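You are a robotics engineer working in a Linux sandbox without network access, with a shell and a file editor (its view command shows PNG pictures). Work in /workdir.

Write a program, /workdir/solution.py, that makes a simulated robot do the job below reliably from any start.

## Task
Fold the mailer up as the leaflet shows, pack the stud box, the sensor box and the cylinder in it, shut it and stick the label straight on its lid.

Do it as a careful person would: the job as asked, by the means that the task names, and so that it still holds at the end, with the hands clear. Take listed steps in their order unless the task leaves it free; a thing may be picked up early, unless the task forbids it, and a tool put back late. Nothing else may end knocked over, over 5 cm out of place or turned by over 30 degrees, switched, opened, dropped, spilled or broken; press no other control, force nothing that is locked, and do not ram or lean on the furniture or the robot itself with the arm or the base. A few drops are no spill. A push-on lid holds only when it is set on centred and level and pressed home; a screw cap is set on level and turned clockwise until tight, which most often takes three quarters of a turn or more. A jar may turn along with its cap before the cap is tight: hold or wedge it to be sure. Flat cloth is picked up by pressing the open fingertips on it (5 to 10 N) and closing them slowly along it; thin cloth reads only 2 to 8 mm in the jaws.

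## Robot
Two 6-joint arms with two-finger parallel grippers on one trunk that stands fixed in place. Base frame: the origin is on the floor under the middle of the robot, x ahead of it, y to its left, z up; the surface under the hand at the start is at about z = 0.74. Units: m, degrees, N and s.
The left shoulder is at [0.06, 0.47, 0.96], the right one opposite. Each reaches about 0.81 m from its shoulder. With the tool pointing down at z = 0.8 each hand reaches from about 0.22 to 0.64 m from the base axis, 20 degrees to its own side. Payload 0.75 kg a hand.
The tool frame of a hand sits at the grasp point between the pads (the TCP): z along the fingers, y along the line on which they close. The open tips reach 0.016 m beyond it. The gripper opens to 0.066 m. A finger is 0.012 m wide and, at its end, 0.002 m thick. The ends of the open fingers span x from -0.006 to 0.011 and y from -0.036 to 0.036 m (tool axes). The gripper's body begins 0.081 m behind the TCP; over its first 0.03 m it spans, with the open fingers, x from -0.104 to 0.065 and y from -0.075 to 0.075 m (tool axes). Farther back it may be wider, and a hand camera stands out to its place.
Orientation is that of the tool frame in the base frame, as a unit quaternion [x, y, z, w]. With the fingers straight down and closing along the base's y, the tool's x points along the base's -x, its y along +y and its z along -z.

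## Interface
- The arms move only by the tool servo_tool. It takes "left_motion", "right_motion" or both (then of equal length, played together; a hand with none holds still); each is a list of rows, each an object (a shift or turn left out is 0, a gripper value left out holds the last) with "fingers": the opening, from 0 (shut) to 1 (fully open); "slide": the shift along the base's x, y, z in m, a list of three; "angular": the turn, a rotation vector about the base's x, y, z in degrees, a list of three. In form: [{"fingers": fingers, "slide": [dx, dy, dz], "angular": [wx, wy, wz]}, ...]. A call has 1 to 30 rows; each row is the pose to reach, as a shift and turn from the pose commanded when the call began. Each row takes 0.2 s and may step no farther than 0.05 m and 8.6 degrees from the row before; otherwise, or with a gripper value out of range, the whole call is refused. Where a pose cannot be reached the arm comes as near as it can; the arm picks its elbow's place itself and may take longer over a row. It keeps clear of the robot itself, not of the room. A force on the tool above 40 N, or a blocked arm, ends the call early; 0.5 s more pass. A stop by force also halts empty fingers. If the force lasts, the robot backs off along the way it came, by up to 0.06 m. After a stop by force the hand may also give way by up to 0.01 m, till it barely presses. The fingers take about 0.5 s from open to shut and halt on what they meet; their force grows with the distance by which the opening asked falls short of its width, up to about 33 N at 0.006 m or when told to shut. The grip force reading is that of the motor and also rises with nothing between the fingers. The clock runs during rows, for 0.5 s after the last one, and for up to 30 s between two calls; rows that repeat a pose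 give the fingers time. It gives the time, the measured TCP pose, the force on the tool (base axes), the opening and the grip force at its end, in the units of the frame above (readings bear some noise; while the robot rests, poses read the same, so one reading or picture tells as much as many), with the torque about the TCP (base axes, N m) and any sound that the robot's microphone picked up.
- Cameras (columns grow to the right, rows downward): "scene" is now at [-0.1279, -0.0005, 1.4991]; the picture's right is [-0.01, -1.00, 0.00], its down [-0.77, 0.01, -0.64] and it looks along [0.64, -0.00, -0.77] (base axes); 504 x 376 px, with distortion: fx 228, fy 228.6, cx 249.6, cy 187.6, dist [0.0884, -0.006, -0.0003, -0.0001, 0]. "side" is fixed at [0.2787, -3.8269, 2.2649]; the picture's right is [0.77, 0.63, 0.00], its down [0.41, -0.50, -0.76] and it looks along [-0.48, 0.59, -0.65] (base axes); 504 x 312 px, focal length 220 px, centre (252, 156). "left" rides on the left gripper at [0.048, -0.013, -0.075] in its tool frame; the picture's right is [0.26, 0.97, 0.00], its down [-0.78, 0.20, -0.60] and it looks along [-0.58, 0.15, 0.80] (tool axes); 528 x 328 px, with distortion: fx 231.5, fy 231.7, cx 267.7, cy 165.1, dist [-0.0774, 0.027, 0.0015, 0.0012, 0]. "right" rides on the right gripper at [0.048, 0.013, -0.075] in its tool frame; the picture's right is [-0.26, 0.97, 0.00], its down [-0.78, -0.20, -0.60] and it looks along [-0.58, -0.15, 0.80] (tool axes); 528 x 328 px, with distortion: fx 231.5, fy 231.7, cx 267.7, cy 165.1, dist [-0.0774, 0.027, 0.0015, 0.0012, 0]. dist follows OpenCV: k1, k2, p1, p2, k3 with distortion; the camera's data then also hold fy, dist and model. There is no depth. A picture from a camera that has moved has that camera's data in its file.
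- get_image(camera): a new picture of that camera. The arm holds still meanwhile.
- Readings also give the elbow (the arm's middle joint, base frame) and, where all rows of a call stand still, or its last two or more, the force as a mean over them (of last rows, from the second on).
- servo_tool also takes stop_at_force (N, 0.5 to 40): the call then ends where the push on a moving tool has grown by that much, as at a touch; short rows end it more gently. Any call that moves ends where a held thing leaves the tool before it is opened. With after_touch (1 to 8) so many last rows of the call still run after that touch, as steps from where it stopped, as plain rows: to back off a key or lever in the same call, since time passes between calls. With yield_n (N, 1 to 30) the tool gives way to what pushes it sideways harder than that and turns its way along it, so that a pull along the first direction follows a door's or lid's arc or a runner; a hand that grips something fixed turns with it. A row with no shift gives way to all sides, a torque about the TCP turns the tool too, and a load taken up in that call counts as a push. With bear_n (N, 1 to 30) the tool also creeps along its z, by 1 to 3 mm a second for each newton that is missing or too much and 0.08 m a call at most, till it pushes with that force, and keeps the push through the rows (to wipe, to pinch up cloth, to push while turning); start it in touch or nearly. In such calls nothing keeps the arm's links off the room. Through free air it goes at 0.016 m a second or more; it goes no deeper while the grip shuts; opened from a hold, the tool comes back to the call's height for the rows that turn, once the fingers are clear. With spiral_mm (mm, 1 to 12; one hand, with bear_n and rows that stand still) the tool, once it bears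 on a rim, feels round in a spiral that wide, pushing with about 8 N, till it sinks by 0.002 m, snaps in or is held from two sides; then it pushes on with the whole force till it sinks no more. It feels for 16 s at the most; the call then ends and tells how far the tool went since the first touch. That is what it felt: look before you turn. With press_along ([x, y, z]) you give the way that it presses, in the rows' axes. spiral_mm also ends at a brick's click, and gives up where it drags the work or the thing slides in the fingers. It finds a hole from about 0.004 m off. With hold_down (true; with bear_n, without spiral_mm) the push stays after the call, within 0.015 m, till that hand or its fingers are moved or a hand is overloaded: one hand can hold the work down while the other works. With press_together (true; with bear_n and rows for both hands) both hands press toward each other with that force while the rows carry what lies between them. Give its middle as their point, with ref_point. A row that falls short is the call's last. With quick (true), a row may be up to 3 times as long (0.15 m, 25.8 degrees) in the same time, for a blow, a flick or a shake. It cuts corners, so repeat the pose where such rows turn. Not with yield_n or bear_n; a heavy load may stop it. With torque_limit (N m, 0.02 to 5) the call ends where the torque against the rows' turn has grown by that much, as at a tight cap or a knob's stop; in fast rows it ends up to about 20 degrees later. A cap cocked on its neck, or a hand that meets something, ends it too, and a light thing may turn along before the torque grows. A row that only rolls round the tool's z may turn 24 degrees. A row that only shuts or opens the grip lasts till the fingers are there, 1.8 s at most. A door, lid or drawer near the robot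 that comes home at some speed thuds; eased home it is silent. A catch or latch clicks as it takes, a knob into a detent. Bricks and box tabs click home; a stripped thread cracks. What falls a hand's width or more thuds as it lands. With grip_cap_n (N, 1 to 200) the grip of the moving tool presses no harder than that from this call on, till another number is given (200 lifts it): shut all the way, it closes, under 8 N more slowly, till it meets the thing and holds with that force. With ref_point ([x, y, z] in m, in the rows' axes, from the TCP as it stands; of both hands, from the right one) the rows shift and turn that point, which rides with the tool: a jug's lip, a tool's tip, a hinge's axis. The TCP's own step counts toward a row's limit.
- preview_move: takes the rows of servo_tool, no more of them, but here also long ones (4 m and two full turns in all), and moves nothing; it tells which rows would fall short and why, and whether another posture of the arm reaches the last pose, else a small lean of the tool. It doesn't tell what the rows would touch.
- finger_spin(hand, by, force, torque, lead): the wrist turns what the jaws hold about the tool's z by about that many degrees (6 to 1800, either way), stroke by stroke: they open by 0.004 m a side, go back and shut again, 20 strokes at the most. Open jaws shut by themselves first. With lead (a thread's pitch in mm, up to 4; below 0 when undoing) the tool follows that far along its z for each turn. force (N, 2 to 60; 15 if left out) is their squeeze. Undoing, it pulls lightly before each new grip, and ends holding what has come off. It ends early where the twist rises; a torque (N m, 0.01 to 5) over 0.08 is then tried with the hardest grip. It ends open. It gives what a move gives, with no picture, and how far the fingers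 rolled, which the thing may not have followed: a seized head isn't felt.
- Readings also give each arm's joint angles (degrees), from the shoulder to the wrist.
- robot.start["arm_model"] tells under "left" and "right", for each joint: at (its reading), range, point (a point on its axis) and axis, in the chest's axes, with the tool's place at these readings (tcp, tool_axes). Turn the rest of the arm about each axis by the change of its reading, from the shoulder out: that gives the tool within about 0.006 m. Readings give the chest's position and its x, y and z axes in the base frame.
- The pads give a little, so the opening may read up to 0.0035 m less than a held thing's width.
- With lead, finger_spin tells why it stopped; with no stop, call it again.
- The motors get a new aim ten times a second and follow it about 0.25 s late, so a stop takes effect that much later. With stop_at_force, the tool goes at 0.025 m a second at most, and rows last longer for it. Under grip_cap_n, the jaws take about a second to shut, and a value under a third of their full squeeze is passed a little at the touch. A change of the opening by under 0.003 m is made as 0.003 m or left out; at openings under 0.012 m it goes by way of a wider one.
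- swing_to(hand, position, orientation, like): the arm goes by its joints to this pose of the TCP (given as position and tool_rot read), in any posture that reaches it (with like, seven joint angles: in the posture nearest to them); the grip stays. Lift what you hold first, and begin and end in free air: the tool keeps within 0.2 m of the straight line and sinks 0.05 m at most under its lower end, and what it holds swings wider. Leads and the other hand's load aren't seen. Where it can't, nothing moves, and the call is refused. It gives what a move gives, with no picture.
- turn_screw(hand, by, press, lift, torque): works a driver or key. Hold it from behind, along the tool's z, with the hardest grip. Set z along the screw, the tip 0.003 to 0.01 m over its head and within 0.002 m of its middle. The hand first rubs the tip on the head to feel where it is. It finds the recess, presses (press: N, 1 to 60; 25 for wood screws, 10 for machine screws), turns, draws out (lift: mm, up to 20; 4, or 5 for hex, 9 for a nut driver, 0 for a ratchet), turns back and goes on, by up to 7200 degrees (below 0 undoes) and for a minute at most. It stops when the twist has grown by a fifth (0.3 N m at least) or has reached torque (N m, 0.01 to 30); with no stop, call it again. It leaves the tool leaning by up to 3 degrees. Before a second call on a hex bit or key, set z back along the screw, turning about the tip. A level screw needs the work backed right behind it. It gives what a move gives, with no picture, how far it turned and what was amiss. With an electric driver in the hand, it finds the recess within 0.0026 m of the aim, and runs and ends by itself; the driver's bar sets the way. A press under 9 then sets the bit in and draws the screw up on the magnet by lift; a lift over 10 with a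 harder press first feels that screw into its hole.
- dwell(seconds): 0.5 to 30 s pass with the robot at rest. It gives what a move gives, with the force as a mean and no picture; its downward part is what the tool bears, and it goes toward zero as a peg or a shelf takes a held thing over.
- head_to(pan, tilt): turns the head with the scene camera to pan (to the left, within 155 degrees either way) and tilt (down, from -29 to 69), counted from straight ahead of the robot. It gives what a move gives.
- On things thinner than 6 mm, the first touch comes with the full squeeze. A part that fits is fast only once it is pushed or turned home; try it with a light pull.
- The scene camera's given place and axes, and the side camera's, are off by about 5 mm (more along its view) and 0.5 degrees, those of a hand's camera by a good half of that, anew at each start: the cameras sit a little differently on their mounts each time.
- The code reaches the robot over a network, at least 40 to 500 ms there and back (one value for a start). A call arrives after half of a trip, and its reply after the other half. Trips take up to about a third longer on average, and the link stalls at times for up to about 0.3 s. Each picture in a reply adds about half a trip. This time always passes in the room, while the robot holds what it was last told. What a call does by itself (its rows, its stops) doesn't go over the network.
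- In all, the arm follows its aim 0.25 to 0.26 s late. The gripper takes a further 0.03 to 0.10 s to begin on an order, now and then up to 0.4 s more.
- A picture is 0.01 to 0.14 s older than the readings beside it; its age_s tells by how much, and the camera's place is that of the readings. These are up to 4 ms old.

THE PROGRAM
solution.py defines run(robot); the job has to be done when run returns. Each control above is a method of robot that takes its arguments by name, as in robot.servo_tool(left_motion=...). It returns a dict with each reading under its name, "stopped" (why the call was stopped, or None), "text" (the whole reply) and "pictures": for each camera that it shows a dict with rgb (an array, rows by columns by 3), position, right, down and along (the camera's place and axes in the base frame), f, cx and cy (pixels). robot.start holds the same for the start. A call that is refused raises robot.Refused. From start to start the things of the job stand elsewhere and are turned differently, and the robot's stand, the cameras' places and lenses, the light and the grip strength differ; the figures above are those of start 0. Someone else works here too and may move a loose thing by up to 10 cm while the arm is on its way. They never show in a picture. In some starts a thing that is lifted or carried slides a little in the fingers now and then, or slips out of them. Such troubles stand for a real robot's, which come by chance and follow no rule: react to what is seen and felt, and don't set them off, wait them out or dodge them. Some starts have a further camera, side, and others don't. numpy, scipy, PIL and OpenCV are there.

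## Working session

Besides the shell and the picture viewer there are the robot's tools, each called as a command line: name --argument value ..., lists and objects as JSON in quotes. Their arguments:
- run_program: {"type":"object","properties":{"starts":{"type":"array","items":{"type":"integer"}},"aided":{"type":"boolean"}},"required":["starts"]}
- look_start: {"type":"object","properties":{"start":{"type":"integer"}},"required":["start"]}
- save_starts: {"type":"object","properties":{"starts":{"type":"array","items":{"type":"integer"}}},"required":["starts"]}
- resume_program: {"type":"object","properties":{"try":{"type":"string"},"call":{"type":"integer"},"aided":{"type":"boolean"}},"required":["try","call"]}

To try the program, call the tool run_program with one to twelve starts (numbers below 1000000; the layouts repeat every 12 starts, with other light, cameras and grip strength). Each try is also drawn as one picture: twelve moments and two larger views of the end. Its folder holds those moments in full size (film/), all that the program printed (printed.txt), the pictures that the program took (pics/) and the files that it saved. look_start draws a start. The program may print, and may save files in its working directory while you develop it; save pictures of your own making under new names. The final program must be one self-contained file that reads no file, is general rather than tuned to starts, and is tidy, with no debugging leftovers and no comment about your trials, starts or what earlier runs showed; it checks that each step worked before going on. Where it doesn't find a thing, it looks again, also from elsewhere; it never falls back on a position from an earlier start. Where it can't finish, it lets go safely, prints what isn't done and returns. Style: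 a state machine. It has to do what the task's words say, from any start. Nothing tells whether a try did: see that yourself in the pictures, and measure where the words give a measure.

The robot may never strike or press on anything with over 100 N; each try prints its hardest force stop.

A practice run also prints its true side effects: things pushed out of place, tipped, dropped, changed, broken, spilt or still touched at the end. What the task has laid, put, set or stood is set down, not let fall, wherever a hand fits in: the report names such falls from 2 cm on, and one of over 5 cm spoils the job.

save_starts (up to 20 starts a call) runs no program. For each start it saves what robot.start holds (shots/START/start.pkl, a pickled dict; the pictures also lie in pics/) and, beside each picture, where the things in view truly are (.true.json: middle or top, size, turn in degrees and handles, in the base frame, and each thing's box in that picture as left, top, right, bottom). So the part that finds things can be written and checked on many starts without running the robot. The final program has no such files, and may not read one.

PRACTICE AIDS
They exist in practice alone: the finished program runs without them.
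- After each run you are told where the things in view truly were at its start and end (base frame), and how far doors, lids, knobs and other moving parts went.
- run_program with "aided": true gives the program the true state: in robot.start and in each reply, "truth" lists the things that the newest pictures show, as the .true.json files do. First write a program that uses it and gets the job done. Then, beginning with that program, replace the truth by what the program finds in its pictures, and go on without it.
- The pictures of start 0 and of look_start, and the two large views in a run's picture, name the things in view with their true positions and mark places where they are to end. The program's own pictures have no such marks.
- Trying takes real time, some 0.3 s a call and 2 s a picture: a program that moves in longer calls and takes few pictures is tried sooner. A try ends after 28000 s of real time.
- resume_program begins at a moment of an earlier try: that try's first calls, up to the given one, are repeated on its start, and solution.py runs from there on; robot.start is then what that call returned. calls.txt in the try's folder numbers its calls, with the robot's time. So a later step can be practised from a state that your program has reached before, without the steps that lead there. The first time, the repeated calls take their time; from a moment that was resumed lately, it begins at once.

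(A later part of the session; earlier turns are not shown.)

View /workdir/pics/a.png

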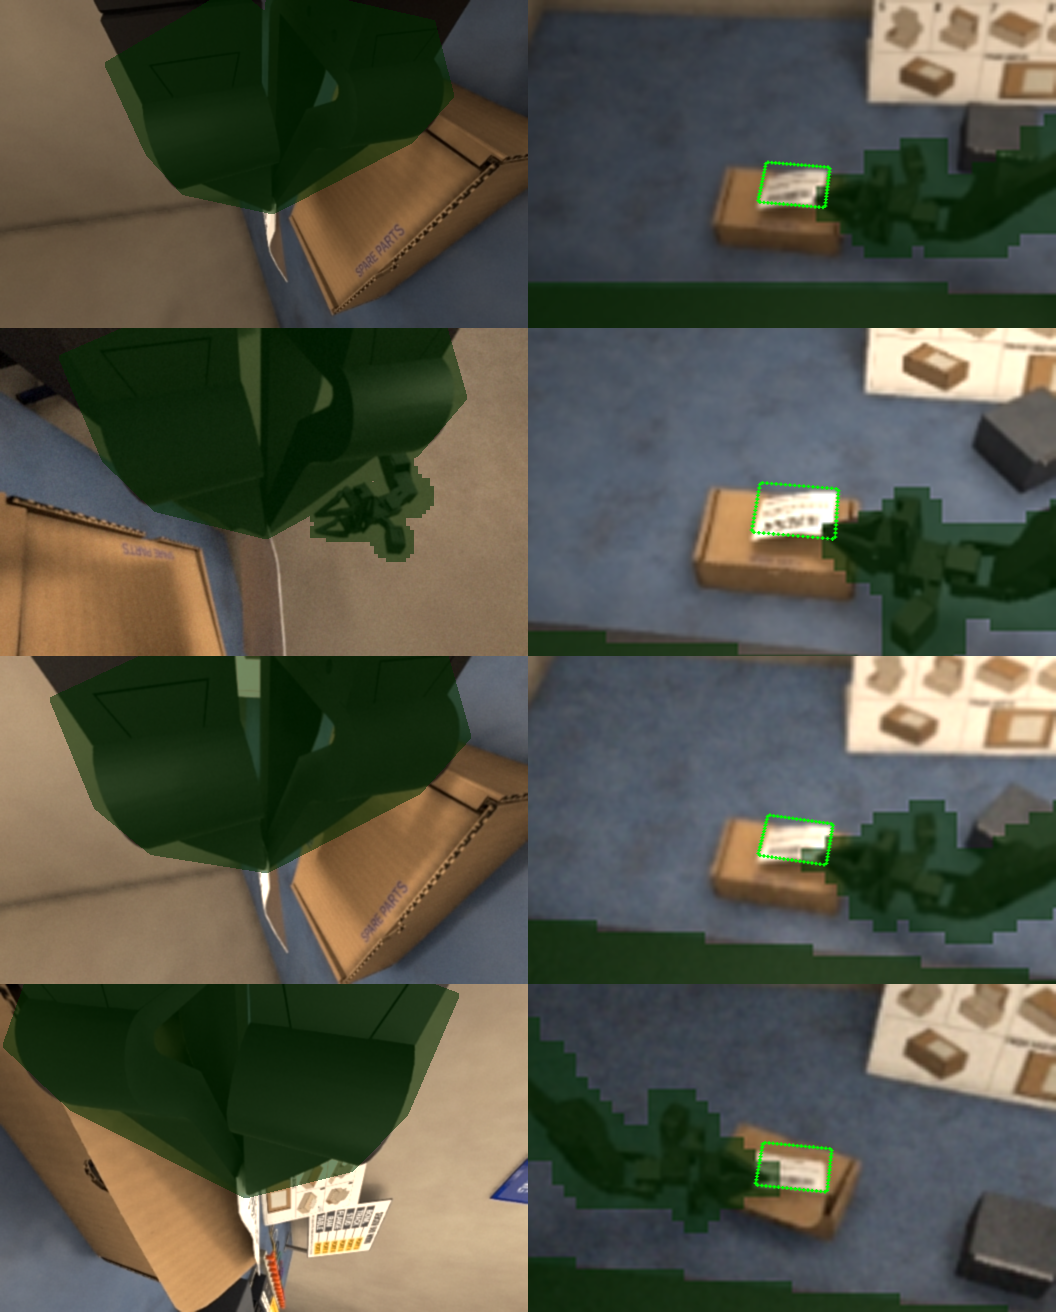

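```bash
cd /workdir && wc -l src/* && cat src/90_job.py
```

```text
    89 src/10_base.py
   277 src/20_arm.py
    48 src/25_box.py
   113 src/27_bench.py
   117 src/30_view.py
   176 src/33_shape.py
    81 src/37_cal.py
    15 src/40_survey.py
   115 src/45_eyes.py
   123 src/50_hand.py
   245 src/60_fold.py
    83 src/65_pack.py
    82 src/70_shut.py
    61 src/75_label.py
   552 src/90_job.py
     6 src/99_run.py
  2183 total


# ---------------------------------------------------------------- the job

WATCH_FOLDING = ([0, 225, 150], attitude(-90, 0, 15))     # from where a hand's camera sees the mailer
WATCH_BOX = ([20, 235, 150], attitude(-90, 0, 35))
LOCKED_SIDE = {'outer': 90, 'top': 83, 'inner': 97, 'front ear': 90, 'back ear': 90}
FALL_BACK = {'back wall': 'square up', 'front wall': 'move up', 'left lock': 'left side', 'right lock': 'right side',
             'wings': 'flap', 'shut': 'flap'}
MOST_VISITS, MOST_TROUBLES = 14, 5


class Job:
    """The state machine. Each state does one step, checks it, and gives the next state."""

    def __init__(self, robot):
        self.hands, self.bench = Hands(robot), Bench()
        self.eyes = Eyes(self.hands, self.bench)
        self.mailer, self.folds = self.bench.mailer, self.bench.folds
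        self.left, self.right, self.both = (Hand(self.hands, self.bench, self.mailer, *sides)
                                            for sides in (['left'], ['right'], SIDES))
        self.clicks_before = {}               # for each side, the clicks that were heard before it was rolled
        self.packed, self.held, self.grasp = [], None, None
        self.visits, self.troubles = collections.Counter(), collections.Counter()

    # ------------------------------------------------------------ looking

    def rest(self):
        for side in SIDES:
            self.both.travel_to(side, rest_pose(side), 66)

    def overview(self, side, *others):
        views = []
        for pose in overview_poses(side):
            self.both.travel_to(side, pose, 66)
            views += [self.eyes.shoot(name) for name in (side, *others)]
        return views

    def search(self, what, find, *sides):
        """Seeks a thing from the head, then from above with each hand in turn."""
        place = find([self.eyes.shoot('scene')])
        for side in sides:
            if not place:
                place = find(self.overview(side, 'scene'))
                self.both.travel_to(side, rest_pose(side))
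        if not place:
            raise Trouble('the %s is not to be seen' % what)
        return place

    def find_label(self):
        self.bench.feeder = self.bench.label.place = self.search('label', self.eyes.find_label, 'right', 'left')

    def find_items(self):
        """Looks over the bench for the items that are not packed."""
        names = [name for name in ('sensor box', 'stud box', 'cylinder') if name not in self.packed]
        for name in names:
            self.bench.items[name].place = None
        for side in SIDES:
            views = self.overview(side)
            for name in names:
                self.bench.items[name].place = self.bench.items[name].place or self.eyes.find_item(name, views)
            missing = [name for name in names if not self.bench.items[name].place]
            if not missing:
                return
            self.both.travel_to(side, rest_pose(side))
        raise Trouble('the %s is not to be seen' % missing[0])

    def look(self, hand=None, **expected):
        """Looks at the mailer, from the side if a hand is given. `expected` names the folds that should have changed."""
        expected = {name.replace('_', ' '): angle for name, angle in expected.items()}
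        changed = {name: self.folds[name] for name in expected}
        self.folds.update(expected)
        if hand:
            square = Thing(Place(max(self.mailer.place.x, 0.3), self.mailer.place.y, 0))
            hand.at(square).travel(*(WATCH_BOX if self.is_locked('right') else WATCH_FOLDING), 66)
        self.eyes.see_mailer(changed)

    def is_locked(self, side):
        return side + ' outer' in self.bench.locked

    def stands(self, end):
        return self.folds['back'] > 60 and self.folds['lid'] < -25 if end == 'back' else self.folds['front'] > 72

    # ------------------------------------------------------------ moving and holding the mailer

    def station(self, x, y):
        """A place for the mailer, moved left if the flat blank would meet the feeder there."""
        corners = self.bench.feeder.world([[x, y, 0] for x in (-38, FEEDER[0][1]) for y in FEEDER[1]])
        return Place(x, max(y, corners[:, 1].max() + 0.195 + y), 0)

    def bring_to(self, goal):
        """Whether the mailer is at a place; if not, it is slid there, with a fingertip on each flat side wall."""
        start = self.mailer.place
        way = np.array([goal.x - start.x, goal.y - start.y, 1.25 * (goal.angle - start.angle)])
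        if np.all(np.abs(way) < [8 * MM, 16 * MM, 5.5]):
            return True
        places = [start.shifted(*way * f) for f in np.linspace(0, 1, 7)]

        def pose(side, place, height):
            point = place.world([0, SIGN[side] * 130, height])
            R = attitude(-90 * SIGN[side], np.clip((0.30 - point[0]) * 250, 0, 22), 20 * SIGN[side])
            return point - R @ TIP, R

        def move(legs, speed, loads=None):
            self.hands.play(self.hands.trace({s: [pose(s, *leg) for leg in legs] for s in SIDES}, speed)[0], loads=loads)

        for side in SIDES:
            self.both.travel_to(side, pose(side, start, 50), 0)
        move([(start, 12)], 0.1)
        self.both.settle()
        move([(start, CARD + 1)], 0.03)
        self.both.press([0, 1.5, -8])
        loads = {s: [self.hands[s].load + 3.5 * unit(pose(s, goal, 0)[0] - pose(s, start, 0)[0])] * 8 for s in SIDES}
        move([(place, CARD + 1) for place in places], 0.06, loads)
        self.both.let_go([0, 0, 50])
        self.mailer.place = goal
        self.look(self.both)
        return False

    def hold_down(self, hand, x, y, height, axes, opening, load, **expected):
        """Comes down on the floor from a height and pins it."""
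        before = self.mailer.place
        hand.travel([x, y, height], axes, opening)
        hand.pin(x, y, axes, opening, load)
        self.look(**expected)
        if not before.near(self.mailer.place, 12, 6):
            raise Trouble('the mailer has moved')

    def hold_floor(self, hand):
        """Pins the floor between the standing end walls; the near finger also backs the front wall."""
        self.hold_down(hand, -10, 33, 85, attitude(90, 0, 15), 54, (0, -4, -20), front=84)

    # ------------------------------------------------------------ parts of the folding

    def lift(self, hand, stroke, height, **expected):
        """Repeats a lifting stroke till the folds that it bends add up to an angle."""
        for attempt in range(5):
            if sum(self.folds[name] for name in expected) > height:
                return
            if attempt < 4:
                stroke(hand)
                self.look(None if 'front' in expected else hand, **expected)
        raise Trouble('the %s fold could not be lifted' % list(expected)[-1])

    def fold_ears(self, hand):
        for end, pushed in (('back', (7, 13)), ('front', (-3, -2))):
            name = '%s %s ear' % (hand.side, end)
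            for _ in range(3):
                if self.folds[name] < 60:
                    fold_ear(hand, end, self.folds[end], self.folds[end] + np.array(pushed))
                    self.look(hand, **{name: 82, end: self.folds[end]})
            if self.folds[name] < 60:
                raise Trouble('the %s does not stay in' % name)

    def crease_side(self, hand, holder):
        outer, top, inner = (hand.side + ' ' + part for part in ('outer', 'top', 'inner'))
        if self.folds[outer] > 25:
            return
        self.lift(hand, lift_inner_wall, 22, **{top: 18, inner: 14})
        holder.press([0, 0, -8])
        pinch_inner_wall(hand, self.folds[top] + self.folds[inner])
        if hand.opening() < 1:
            raise Trouble('the %s inner wall could not be gripped' % hand.side)
        crease_side_wall(hand)
        self.look(hand, **{outer: 45, top: 35, inner: 15})
        if self.folds[outer] <= 25:
            raise Trouble('the %s side does not stay up' % hand.side)

    def lock_side(self, hand, easer=None):
        """Rolls a side wall over the ears and works it down till both its tabs are heard to go home."""
        outer, top, inner = (hand.side + ' ' + part for part in ('outer', 'top', 'inner'))
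        heard = self.clicks_before.setdefault(hand.side, self.hands.clicks)
        caught = self.folds[outer] > 80       # rolled over already, with the tabs resting on the floor
        if not caught:
            raise_side_wall(hand, self.folds[outer], self.folds[top] + self.folds[inner])
        if easer:
            ease_back_wall(easer)
        if caught:
            hand.travel([0, 95, 100], astride(), 30)
            seat_side_wall(hand, 24)
            hold_side_wall(hand)
        else:
            roll_side_wall(hand)
            squeeze_side_wall(hand)
        for stroke in (wipe_side_wall, squeeze_side_wall, wipe_side_wall) if caught else (wipe_side_wall, wipe_side_wall):
            if self.hands.clicks < heard + 2:
                stroke(hand)
        leave_side_wall(hand)
        if self.hands.clicks < heard + 2:
            self.folds.update({outer: 90, top: 65, inner: 114})
            self.look(hand, **{outer: 52, top: 35, inner: 65})
            raise Trouble('the %s wall did not lock' % hand.side)
        for part, angle in LOCKED_SIDE.items():
            self.folds[hand.side + ' ' + part] = angle
            self.bench.locked.add(hand.side + ' ' + part)
        seat_side_wall(hand)
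        self.look(hand)

    # ------------------------------------------------------------ parts of the packing

    def take_item(self, name):
        """Grips an item on the bench. Gives the hand in the item's frame, and the point and tool axes of the grip."""
        thing, width = self.bench.items[name], ITEMS[name][1]
        hand = self.left.at(thing)
        for _ in range(4):
            _, x, axes = choose_item_grasp(hand, name)
            if axes is None:
                thing.place = None
                raise Trouble('the %s is out of reach' % name)
            hand.travel([x, 0, 82], axes, 66)
            before, thing.place = thing.place, self.eyes.find_item(name, [self.eyes.shoot(hand.side)], thing.place)
            if not thing.place:
                raise Trouble('the %s is not where it was' % name)
            if thing.place.near(before, 15, 12):
                hand.go(([x, 0, 30], axes), opening=width + 15)
                hand.settle()
                hand.go(([x, 0, GRIP_HEIGHT], axes), speed=50)
                hand.grip(0, cap=15, rows=5)
                if abs(hand.opening() + 1 - width) < 5:
                    self.held, hand.arm.cargo = (name, thing.place, x, axes), cargo_spheres(name, x * axes[0, 0])
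                    return hand, x, axes
                hand.grip(66)
                hand.shift([0, 0, 70])
        raise Trouble('the %s could not be gripped' % name)

    def release_item(self, hand, gap):
        hand.grip(ITEMS[self.held[0]][1] + gap)
        self.held, hand.arm.cargo = None, NO_CARGO
        hand.back_off(85)

    def set_down(self, spot):
        """Sets the held item on the bench, from close above that place."""
        name, _, x, axes = self.held
        hand = self.left.at(Thing(spot))
        hand.go(([x, 0, 34], axes), ([x, 0, 16], axes), carrying=True)
        hand.settle()
        hand.go(([x, 0, GRIP_HEIGHT + 0.5], axes), speed=40)
        self.release_item(hand, 15)
        self.bench.items[name].place = self.eyes.find_item(name, [self.eyes.shoot(hand.side)], spot) or spot

    def is_inside(self, place):
        return bool(np.all(np.abs(self.mailer.place.local(place.origin)[:2]) < [50, 85]))

    # ------------------------------------------------------------ states

    def survey(self):
        """Finds the things, and calibrates the arms and cameras on the flat blank."""
        self.rest()
        self.find_label()
        place = self.mailer.place = self.search('mailer', self.eyes.find_blank, 'left')
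        views = []
        for side in SIDES:
            for pose in survey_poses(side, place):
                self.both.travel_to(side, pose)
                views.append(self.eyes.shoot(side))
            self.both.travel_to(side, rest_pose(side))
        if not place.near(self.search('mailer', self.eyes.find_blank, 'left'), 4, 1.5):
            return 'survey'
        self.eyes.calibrate(views + [self.eyes.shoot('scene')])
        self.find_label()
        return 'make room'

    def make_room(self):
        """Sets aside the items that lie where the mailer is to be folded."""
        stations, items = [self.station(x, 0.06) for x in (0.315, 0.405)], self.bench.items
        if not all(thing.place for thing in items.values()):
            self.find_items()

        def room(name, place):
            return min(distance_to_blank(name, place, station) for station in stations)

        crowding = [name for name, thing in items.items() if room(name, thing.place) < 42]
        if not crowding:
            self.look(self.both)
            return 'square up'
        name = max(crowding, key=lambda n: choose_item_grasp(self.left.at(items[n]), n)[0])
        hand, x, axes = self.take_item(name)
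        for spot in spots_near(items[name].place):
            if room(name, spot) > 55 and distance_to_blank(name, spot, self.mailer.place) > 25 and is_free(hand, name, spot, x, axes):
                hand.go(([x, 0, 34], axes), carrying=True)
                self.set_down(spot)
                return 'make room'
        raise Trouble('there is no room for the %s' % name)

    def square_up(self):
        if self.stands('back'):
            return 'move up'
        return 'back wall' if self.bring_to(self.station(0.315, 0.06)) else 'square up'

    def back_wall(self):
        self.hold_down(self.right, -15, -50, 50, attitude(-90, -12, 22), 0, (4, -1, -20))
        if self.folds['back'] < 15:
            self.lift(self.left, lift_lid, 17, lid=27)
        pinch_lid(self.left, self.folds['back'], self.folds['lid'])
        if self.left.opening() < 1:
            raise Trouble('the lid could not be gripped')
        raise_back_wall(self.left)
        self.folds.update(back=70, lid=15)
        self.look(back=108, lid=-50)
        if self.folds['lid'] > -20:
            self.left.go(at_lid(45, 35))
            self.folds.update(back=30, lid=35)
            raise Trouble('the back wall did not swing over')
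        self.left.go(at_lid(110, -60, twist=10), at_lid(128, -68, twist=5), at_lid(138, -72), speed=80)
        self.right.let_go([0, 0, 15], [-15, 160, 66])
        crease_back_wall(self.left)
        self.folds.update(back=73, lid=-48)
        self.look(self.both, back=73, lid=-48, left_back_ear=-12, right_back_ear=-12)
        if not self.stands('back'):
            raise Trouble('the back wall does not stand')
        return 'move up'

    def move_up(self):
        if self.stands('front'):
            return 'right ears'
        return 'front wall' if self.bring_to(self.station(0.405, 0.06)) else 'move up'

    def front_wall(self):
        if self.folds['front'] <= 17:
            self.hold_down(self.right, 9, 72, 50, attitude(-66, 4, 35), 0, (-7, 0, -26))
            self.lift(self.left, lift_front_wall, 17, front=30)
            self.right.let_go([0, 0, 12])
        else:
            self.right.travel([24, 112, 50], attitude(-90, 0, 35), 18)
        self.right.pin(24, 112, attitude(-90, 0, 35), 18, load=[-2, 0, -18])
        push_front_wall(self.left)
        self.right.let_go([0, 40, 60])
        self.look(self.both, front=87, left_front_ear=-12, right_front_ear=-12)
        if not self.stands('front'):
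            raise Trouble('the front wall does not stand')
        return 'right ears'

    def right_ears(self):
        self.hold_floor(self.left)
        self.fold_ears(self.right)
        self.left.let_go([0, 0, 80])
        self.left.travel(*WATCH_FOLDING, 66)
        return 'left side'

    def left_side(self):
        if self.is_locked('left'):
            return 'right side'
        self.hold_floor(self.right)
        self.fold_ears(self.left)
        self.crease_side(self.left, self.right)
        self.right.let_go([0, 0, 80])
        return 'left lock'

    def left_lock(self):
        for end in ('front', 'back'):
            ear = 'right %s ear' % end
            self.look(self.right, **{end: self.folds[end], ear: self.folds[ear]})
            upright_end_wall(self.right, end, self.folds[end], self.folds[ear])
            self.folds.update({end: 91, ear: 90})
            if end == 'back':
                self.look()
                self.lock_side(self.left, easer=self.right)
            self.right.relax()
            self.right.grip(30)
            self.right.back_off(50)
        self.look(self.right, back=90, front=90)
        return 'right side'

    def right_side(self):
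        if self.is_locked('right'):
            return 'pack'
        hold_side_wall(self.left)
        if self.left.opening() < 4:
            raise Trouble('the left wall could not be gripped')
        self.mailer.place = self.station(0.355, 0.11)
        self.left.go(([0, 95, 37], astride()), speed=60)
        self.left.go(([0, 95, 35], astride()), speed=30, load=[0, 0, -3])
        self.look(self.right)
        self.fold_ears(self.right)
        self.crease_side(self.right, self.left)
        return 'right lock'

    def right_lock(self):
        self.lock_side(self.right)
        self.mailer.place = Place(0.355, 0.08, 0)
        self.left.go(([0, 95, 37], astride()), speed=60)
        self.left.relax()
        self.left.grip(30)
        self.left.back_off(80)
        self.look(self.both, lid=self.folds['lid'])
        return 'pack'

    def pack(self):
        items = self.bench.items
        if not all(thing.place for thing in items.values()):
            self.find_items()
        self.packed = [name for name in ITEMS if name in self.packed or self.is_inside(items[name].place)]
        name = next((name for name in ITEMS if name not in self.packed), None)
        if name is None:
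            return 'flap'
        hand, x, axes = self.take_item(name)
        grip = grip_pose(x, axes)
        hand.go(([x, 0, 38], axes), carrying=True)
        items[name].place = None
        self.look()
        berth, axes = choose_berth(self.bench, name, self.packed, grip)
        self.left.go(*way_into_box(self.left, berth, axes), speed=150, carrying=True)
        slid, sunk = self.eyes.find_held(name, hand.side, grip)
        point = berth + [-np.sign(axes[0, 0] * grip[1][0, 0]) * slid, 0, -min(sunk, 0) / 2]
        self.left.go((point + [0, 0, 20], axes), carrying=True)
        self.left.settle()
        self.left.go((point, axes), speed=40)
        self.release_item(self.left, 7)
        there = Place(*self.mailer.place.world([4, berth[1], 0])[:2], self.mailer.place.angle, CARD * MM)
        items[name].place = self.eyes.find_item(name, [self.eyes.shoot(hand.side)], there) or there
        return 'pack'

    def flap(self):
        self.look(self.both, lid=self.folds['lid'])
        if self.folds['flap'] < 55:
            fold_flap(self.left, self.folds['lid'])
            self.look(self.both, flap=72, lid=self.folds['lid'])
        if self.folds['flap'] < 55:
            raise Trouble('the flap does not stay bent')
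        return 'wings'

    def wings(self):
        for stroke, angle, enough in ((bend_wings, 42, 22), (squeeze_wings, 93, 80)):
            sides = [side for side in SIDES if self.folds[side + ' wing'] < enough]
            if sides:
                stroke(Hand(self.hands, self.bench, self.mailer, *sides), self.folds['lid'])
                self.look(self.both, lid=self.folds['lid'], **{side + ' wing': angle for side in sides})
            if any(self.folds[side + ' wing'] < enough for side in sides):
                raise Trouble('a wing does not stay up')
        return 'shut'

    def shut(self):
        swing_lid(self.left, self.folds['lid'])
        self.folds.update(lid=71, flap=112)
        point, axes = on_lid_top(70)
        self.right.travel(point + [0, 35, 45], axes, 0)
        self.right.go((point, axes), speed=50)
        self.left.grip(self.left.opening() + 16)
        self.left.shift(-100 * self.left.axes()[:, 2] + [-10, 0, 15])
        self.right.go(*[on_lid_top(lid) for lid in (76, 82, 87, 91)], speed=30)
        self.right.press([0, 0, -10])
        self.right.let_go([0, 0, 60])
        self.folds.update({'flap': 90, 'left wing': 90, 'right wing': 90})
        self.look(self.both, lid=90)
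        if self.folds['lid'] < 84:
            raise Trouble('the lid does not stay shut')
        return 'take label'

    def take_label(self):
        self.rest()
        self.find_label()
        grasp, label = choose_label_grasp(self.hands, self.bench), self.bench.label
        hand = Hand(self.hands, self.bench, label, grasp.side)
        near, grip, lifted = grasp.taking()
        hand.travel(*near, 26)
        seen = self.eyes.find_label([self.eyes.shoot(grasp.side)], label.place, 20, 4 * MM)
        if not seen:
            raise Trouble('the label is not where it was')
        label.place = seen
        hand.go(grasp.step(0, back=30))
        hand.settle()
        hand.go(grip, speed=50)
        hand.grip(0, rows=5)
        if hand.opening() > 1.5:
            raise Trouble('the fingers have met the feeder')
        self.grasp = grasp
        hand.go(lifted, speed=30)
        label.place = None
        return 'lay label'

    def lay_label(self):
        grasp, goal = self.grasp, Thing(label_goal(self.mailer.place))
        hand = Hand(self.hands, self.bench, goal, grasp.side)
        presser = (self.left if grasp.side == 'right' else self.right).at(Thing(goal.place))
        above, *down, out, away = grasp.laying()
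        hand.travel(*above)
        goal.place = label_goal(MAILER.refine(self.eyes.posed, self.mailer.place, [self.eyes.shoot(grasp.side)], (10, 6, 4, 2), 2 * MM))
        hand.go(down[0])
        hand.settle()
        if not self.eyes.find_label([self.eyes.shoot('scene')], presser.thing.place.shifted(0, 0, 0, 45 * MM), 24):
            self.grasp = None
            return 'take label'
        hand.go(*down[1:], speed=25)
        presser.travel([0, 30, 50], DABBING, 50)
        dab(presser, 20)
        hand.grip(6)
        self.grasp = None
        hand.go(out, speed=25)
        hand.go(away)
        presser.let_go([0, 0, 15])
        hand.travel_to(hand.side, rest_pose(hand.side))
        for y in (0, 38, -20, -38):
            dab(presser, y)
            presser.let_go([0, 0, 15])
        return 'finish'

    def finish(self):
        self.look(self.both, lid=90)
        goal = label_goal(self.mailer.place)
        label = self.eyes.find_label([self.eyes.shoot(name) for name in ('scene', *SIDES)], goal, 24)
        if not (label and label.near(goal, 15, 5)):
            print('not done: the label is not straight in its place on the lid')
        self.rest()
        return 'done'

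    # ------------------------------------------------------------ troubles

    def let_go(self):
        """Sets down or lets go of what is held, but for the label, and draws the free hands back."""
        if self.held and self.left.opening() > 20:
            self.left.relax()
            self.left.at(Thing(self.held[1])).travel([self.held[2], 0, 34], self.held[3])
            self.set_down(self.held[1])
        elif self.held:
            self.bench.items[self.held[0]].place, self.held, self.left.arm.cargo = None, None, NO_CARGO
        for hand in (self.left, self.right):
            if not (self.grasp and self.grasp.side == hand.side):
                hand.relax()
                hand.grip(min(hand.opening() + 25, 66))
                hand.back_off(70)

    def recover(self):
        self.let_go()
        if self.mailer.place and not self.grasp:
            self.look(self.both, **{name: self.folds[name] for name in list(PANELS)[1:] if name not in self.bench.locked})

    def give_up(self):
        self.grasp = None
        for action in (self.let_go, self.rest):
            with contextlib.suppress(Trouble, self.hands.robot.Refused):
                action()
        undone = ['the mailer is not folded up'] * (not self.is_locked('right'))
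        undone += ['the %s is not packed' % name for name in ITEMS if name not in self.packed]
        undone += ['the lid is not shut'] * (not self.visits['take label']) + ['the label is not stuck on']
        print('not done: ' + '; '.join(undone))
        return 'done'

    def step(self, state):
        """Runs one state. After a trouble the hands let go and an earlier state takes over, but only so often."""
        self.visits[state] += 1
        try:
            if self.visits[state] > MOST_VISITS:
                raise Trouble('there is no headway')
            return getattr(self, state.replace(' ', '_'))()
        except (Trouble, self.hands.robot.Refused) as trouble:
            print('%s: %s' % (state, trouble))
        self.troubles[state] += 1
        if self.troubles[state] > MOST_TROUBLES:
            return self.give_up()
        with contextlib.suppress(Trouble, self.hands.robot.Refused):
            self.recover()
        return FALL_BACK.get(state, state)
```

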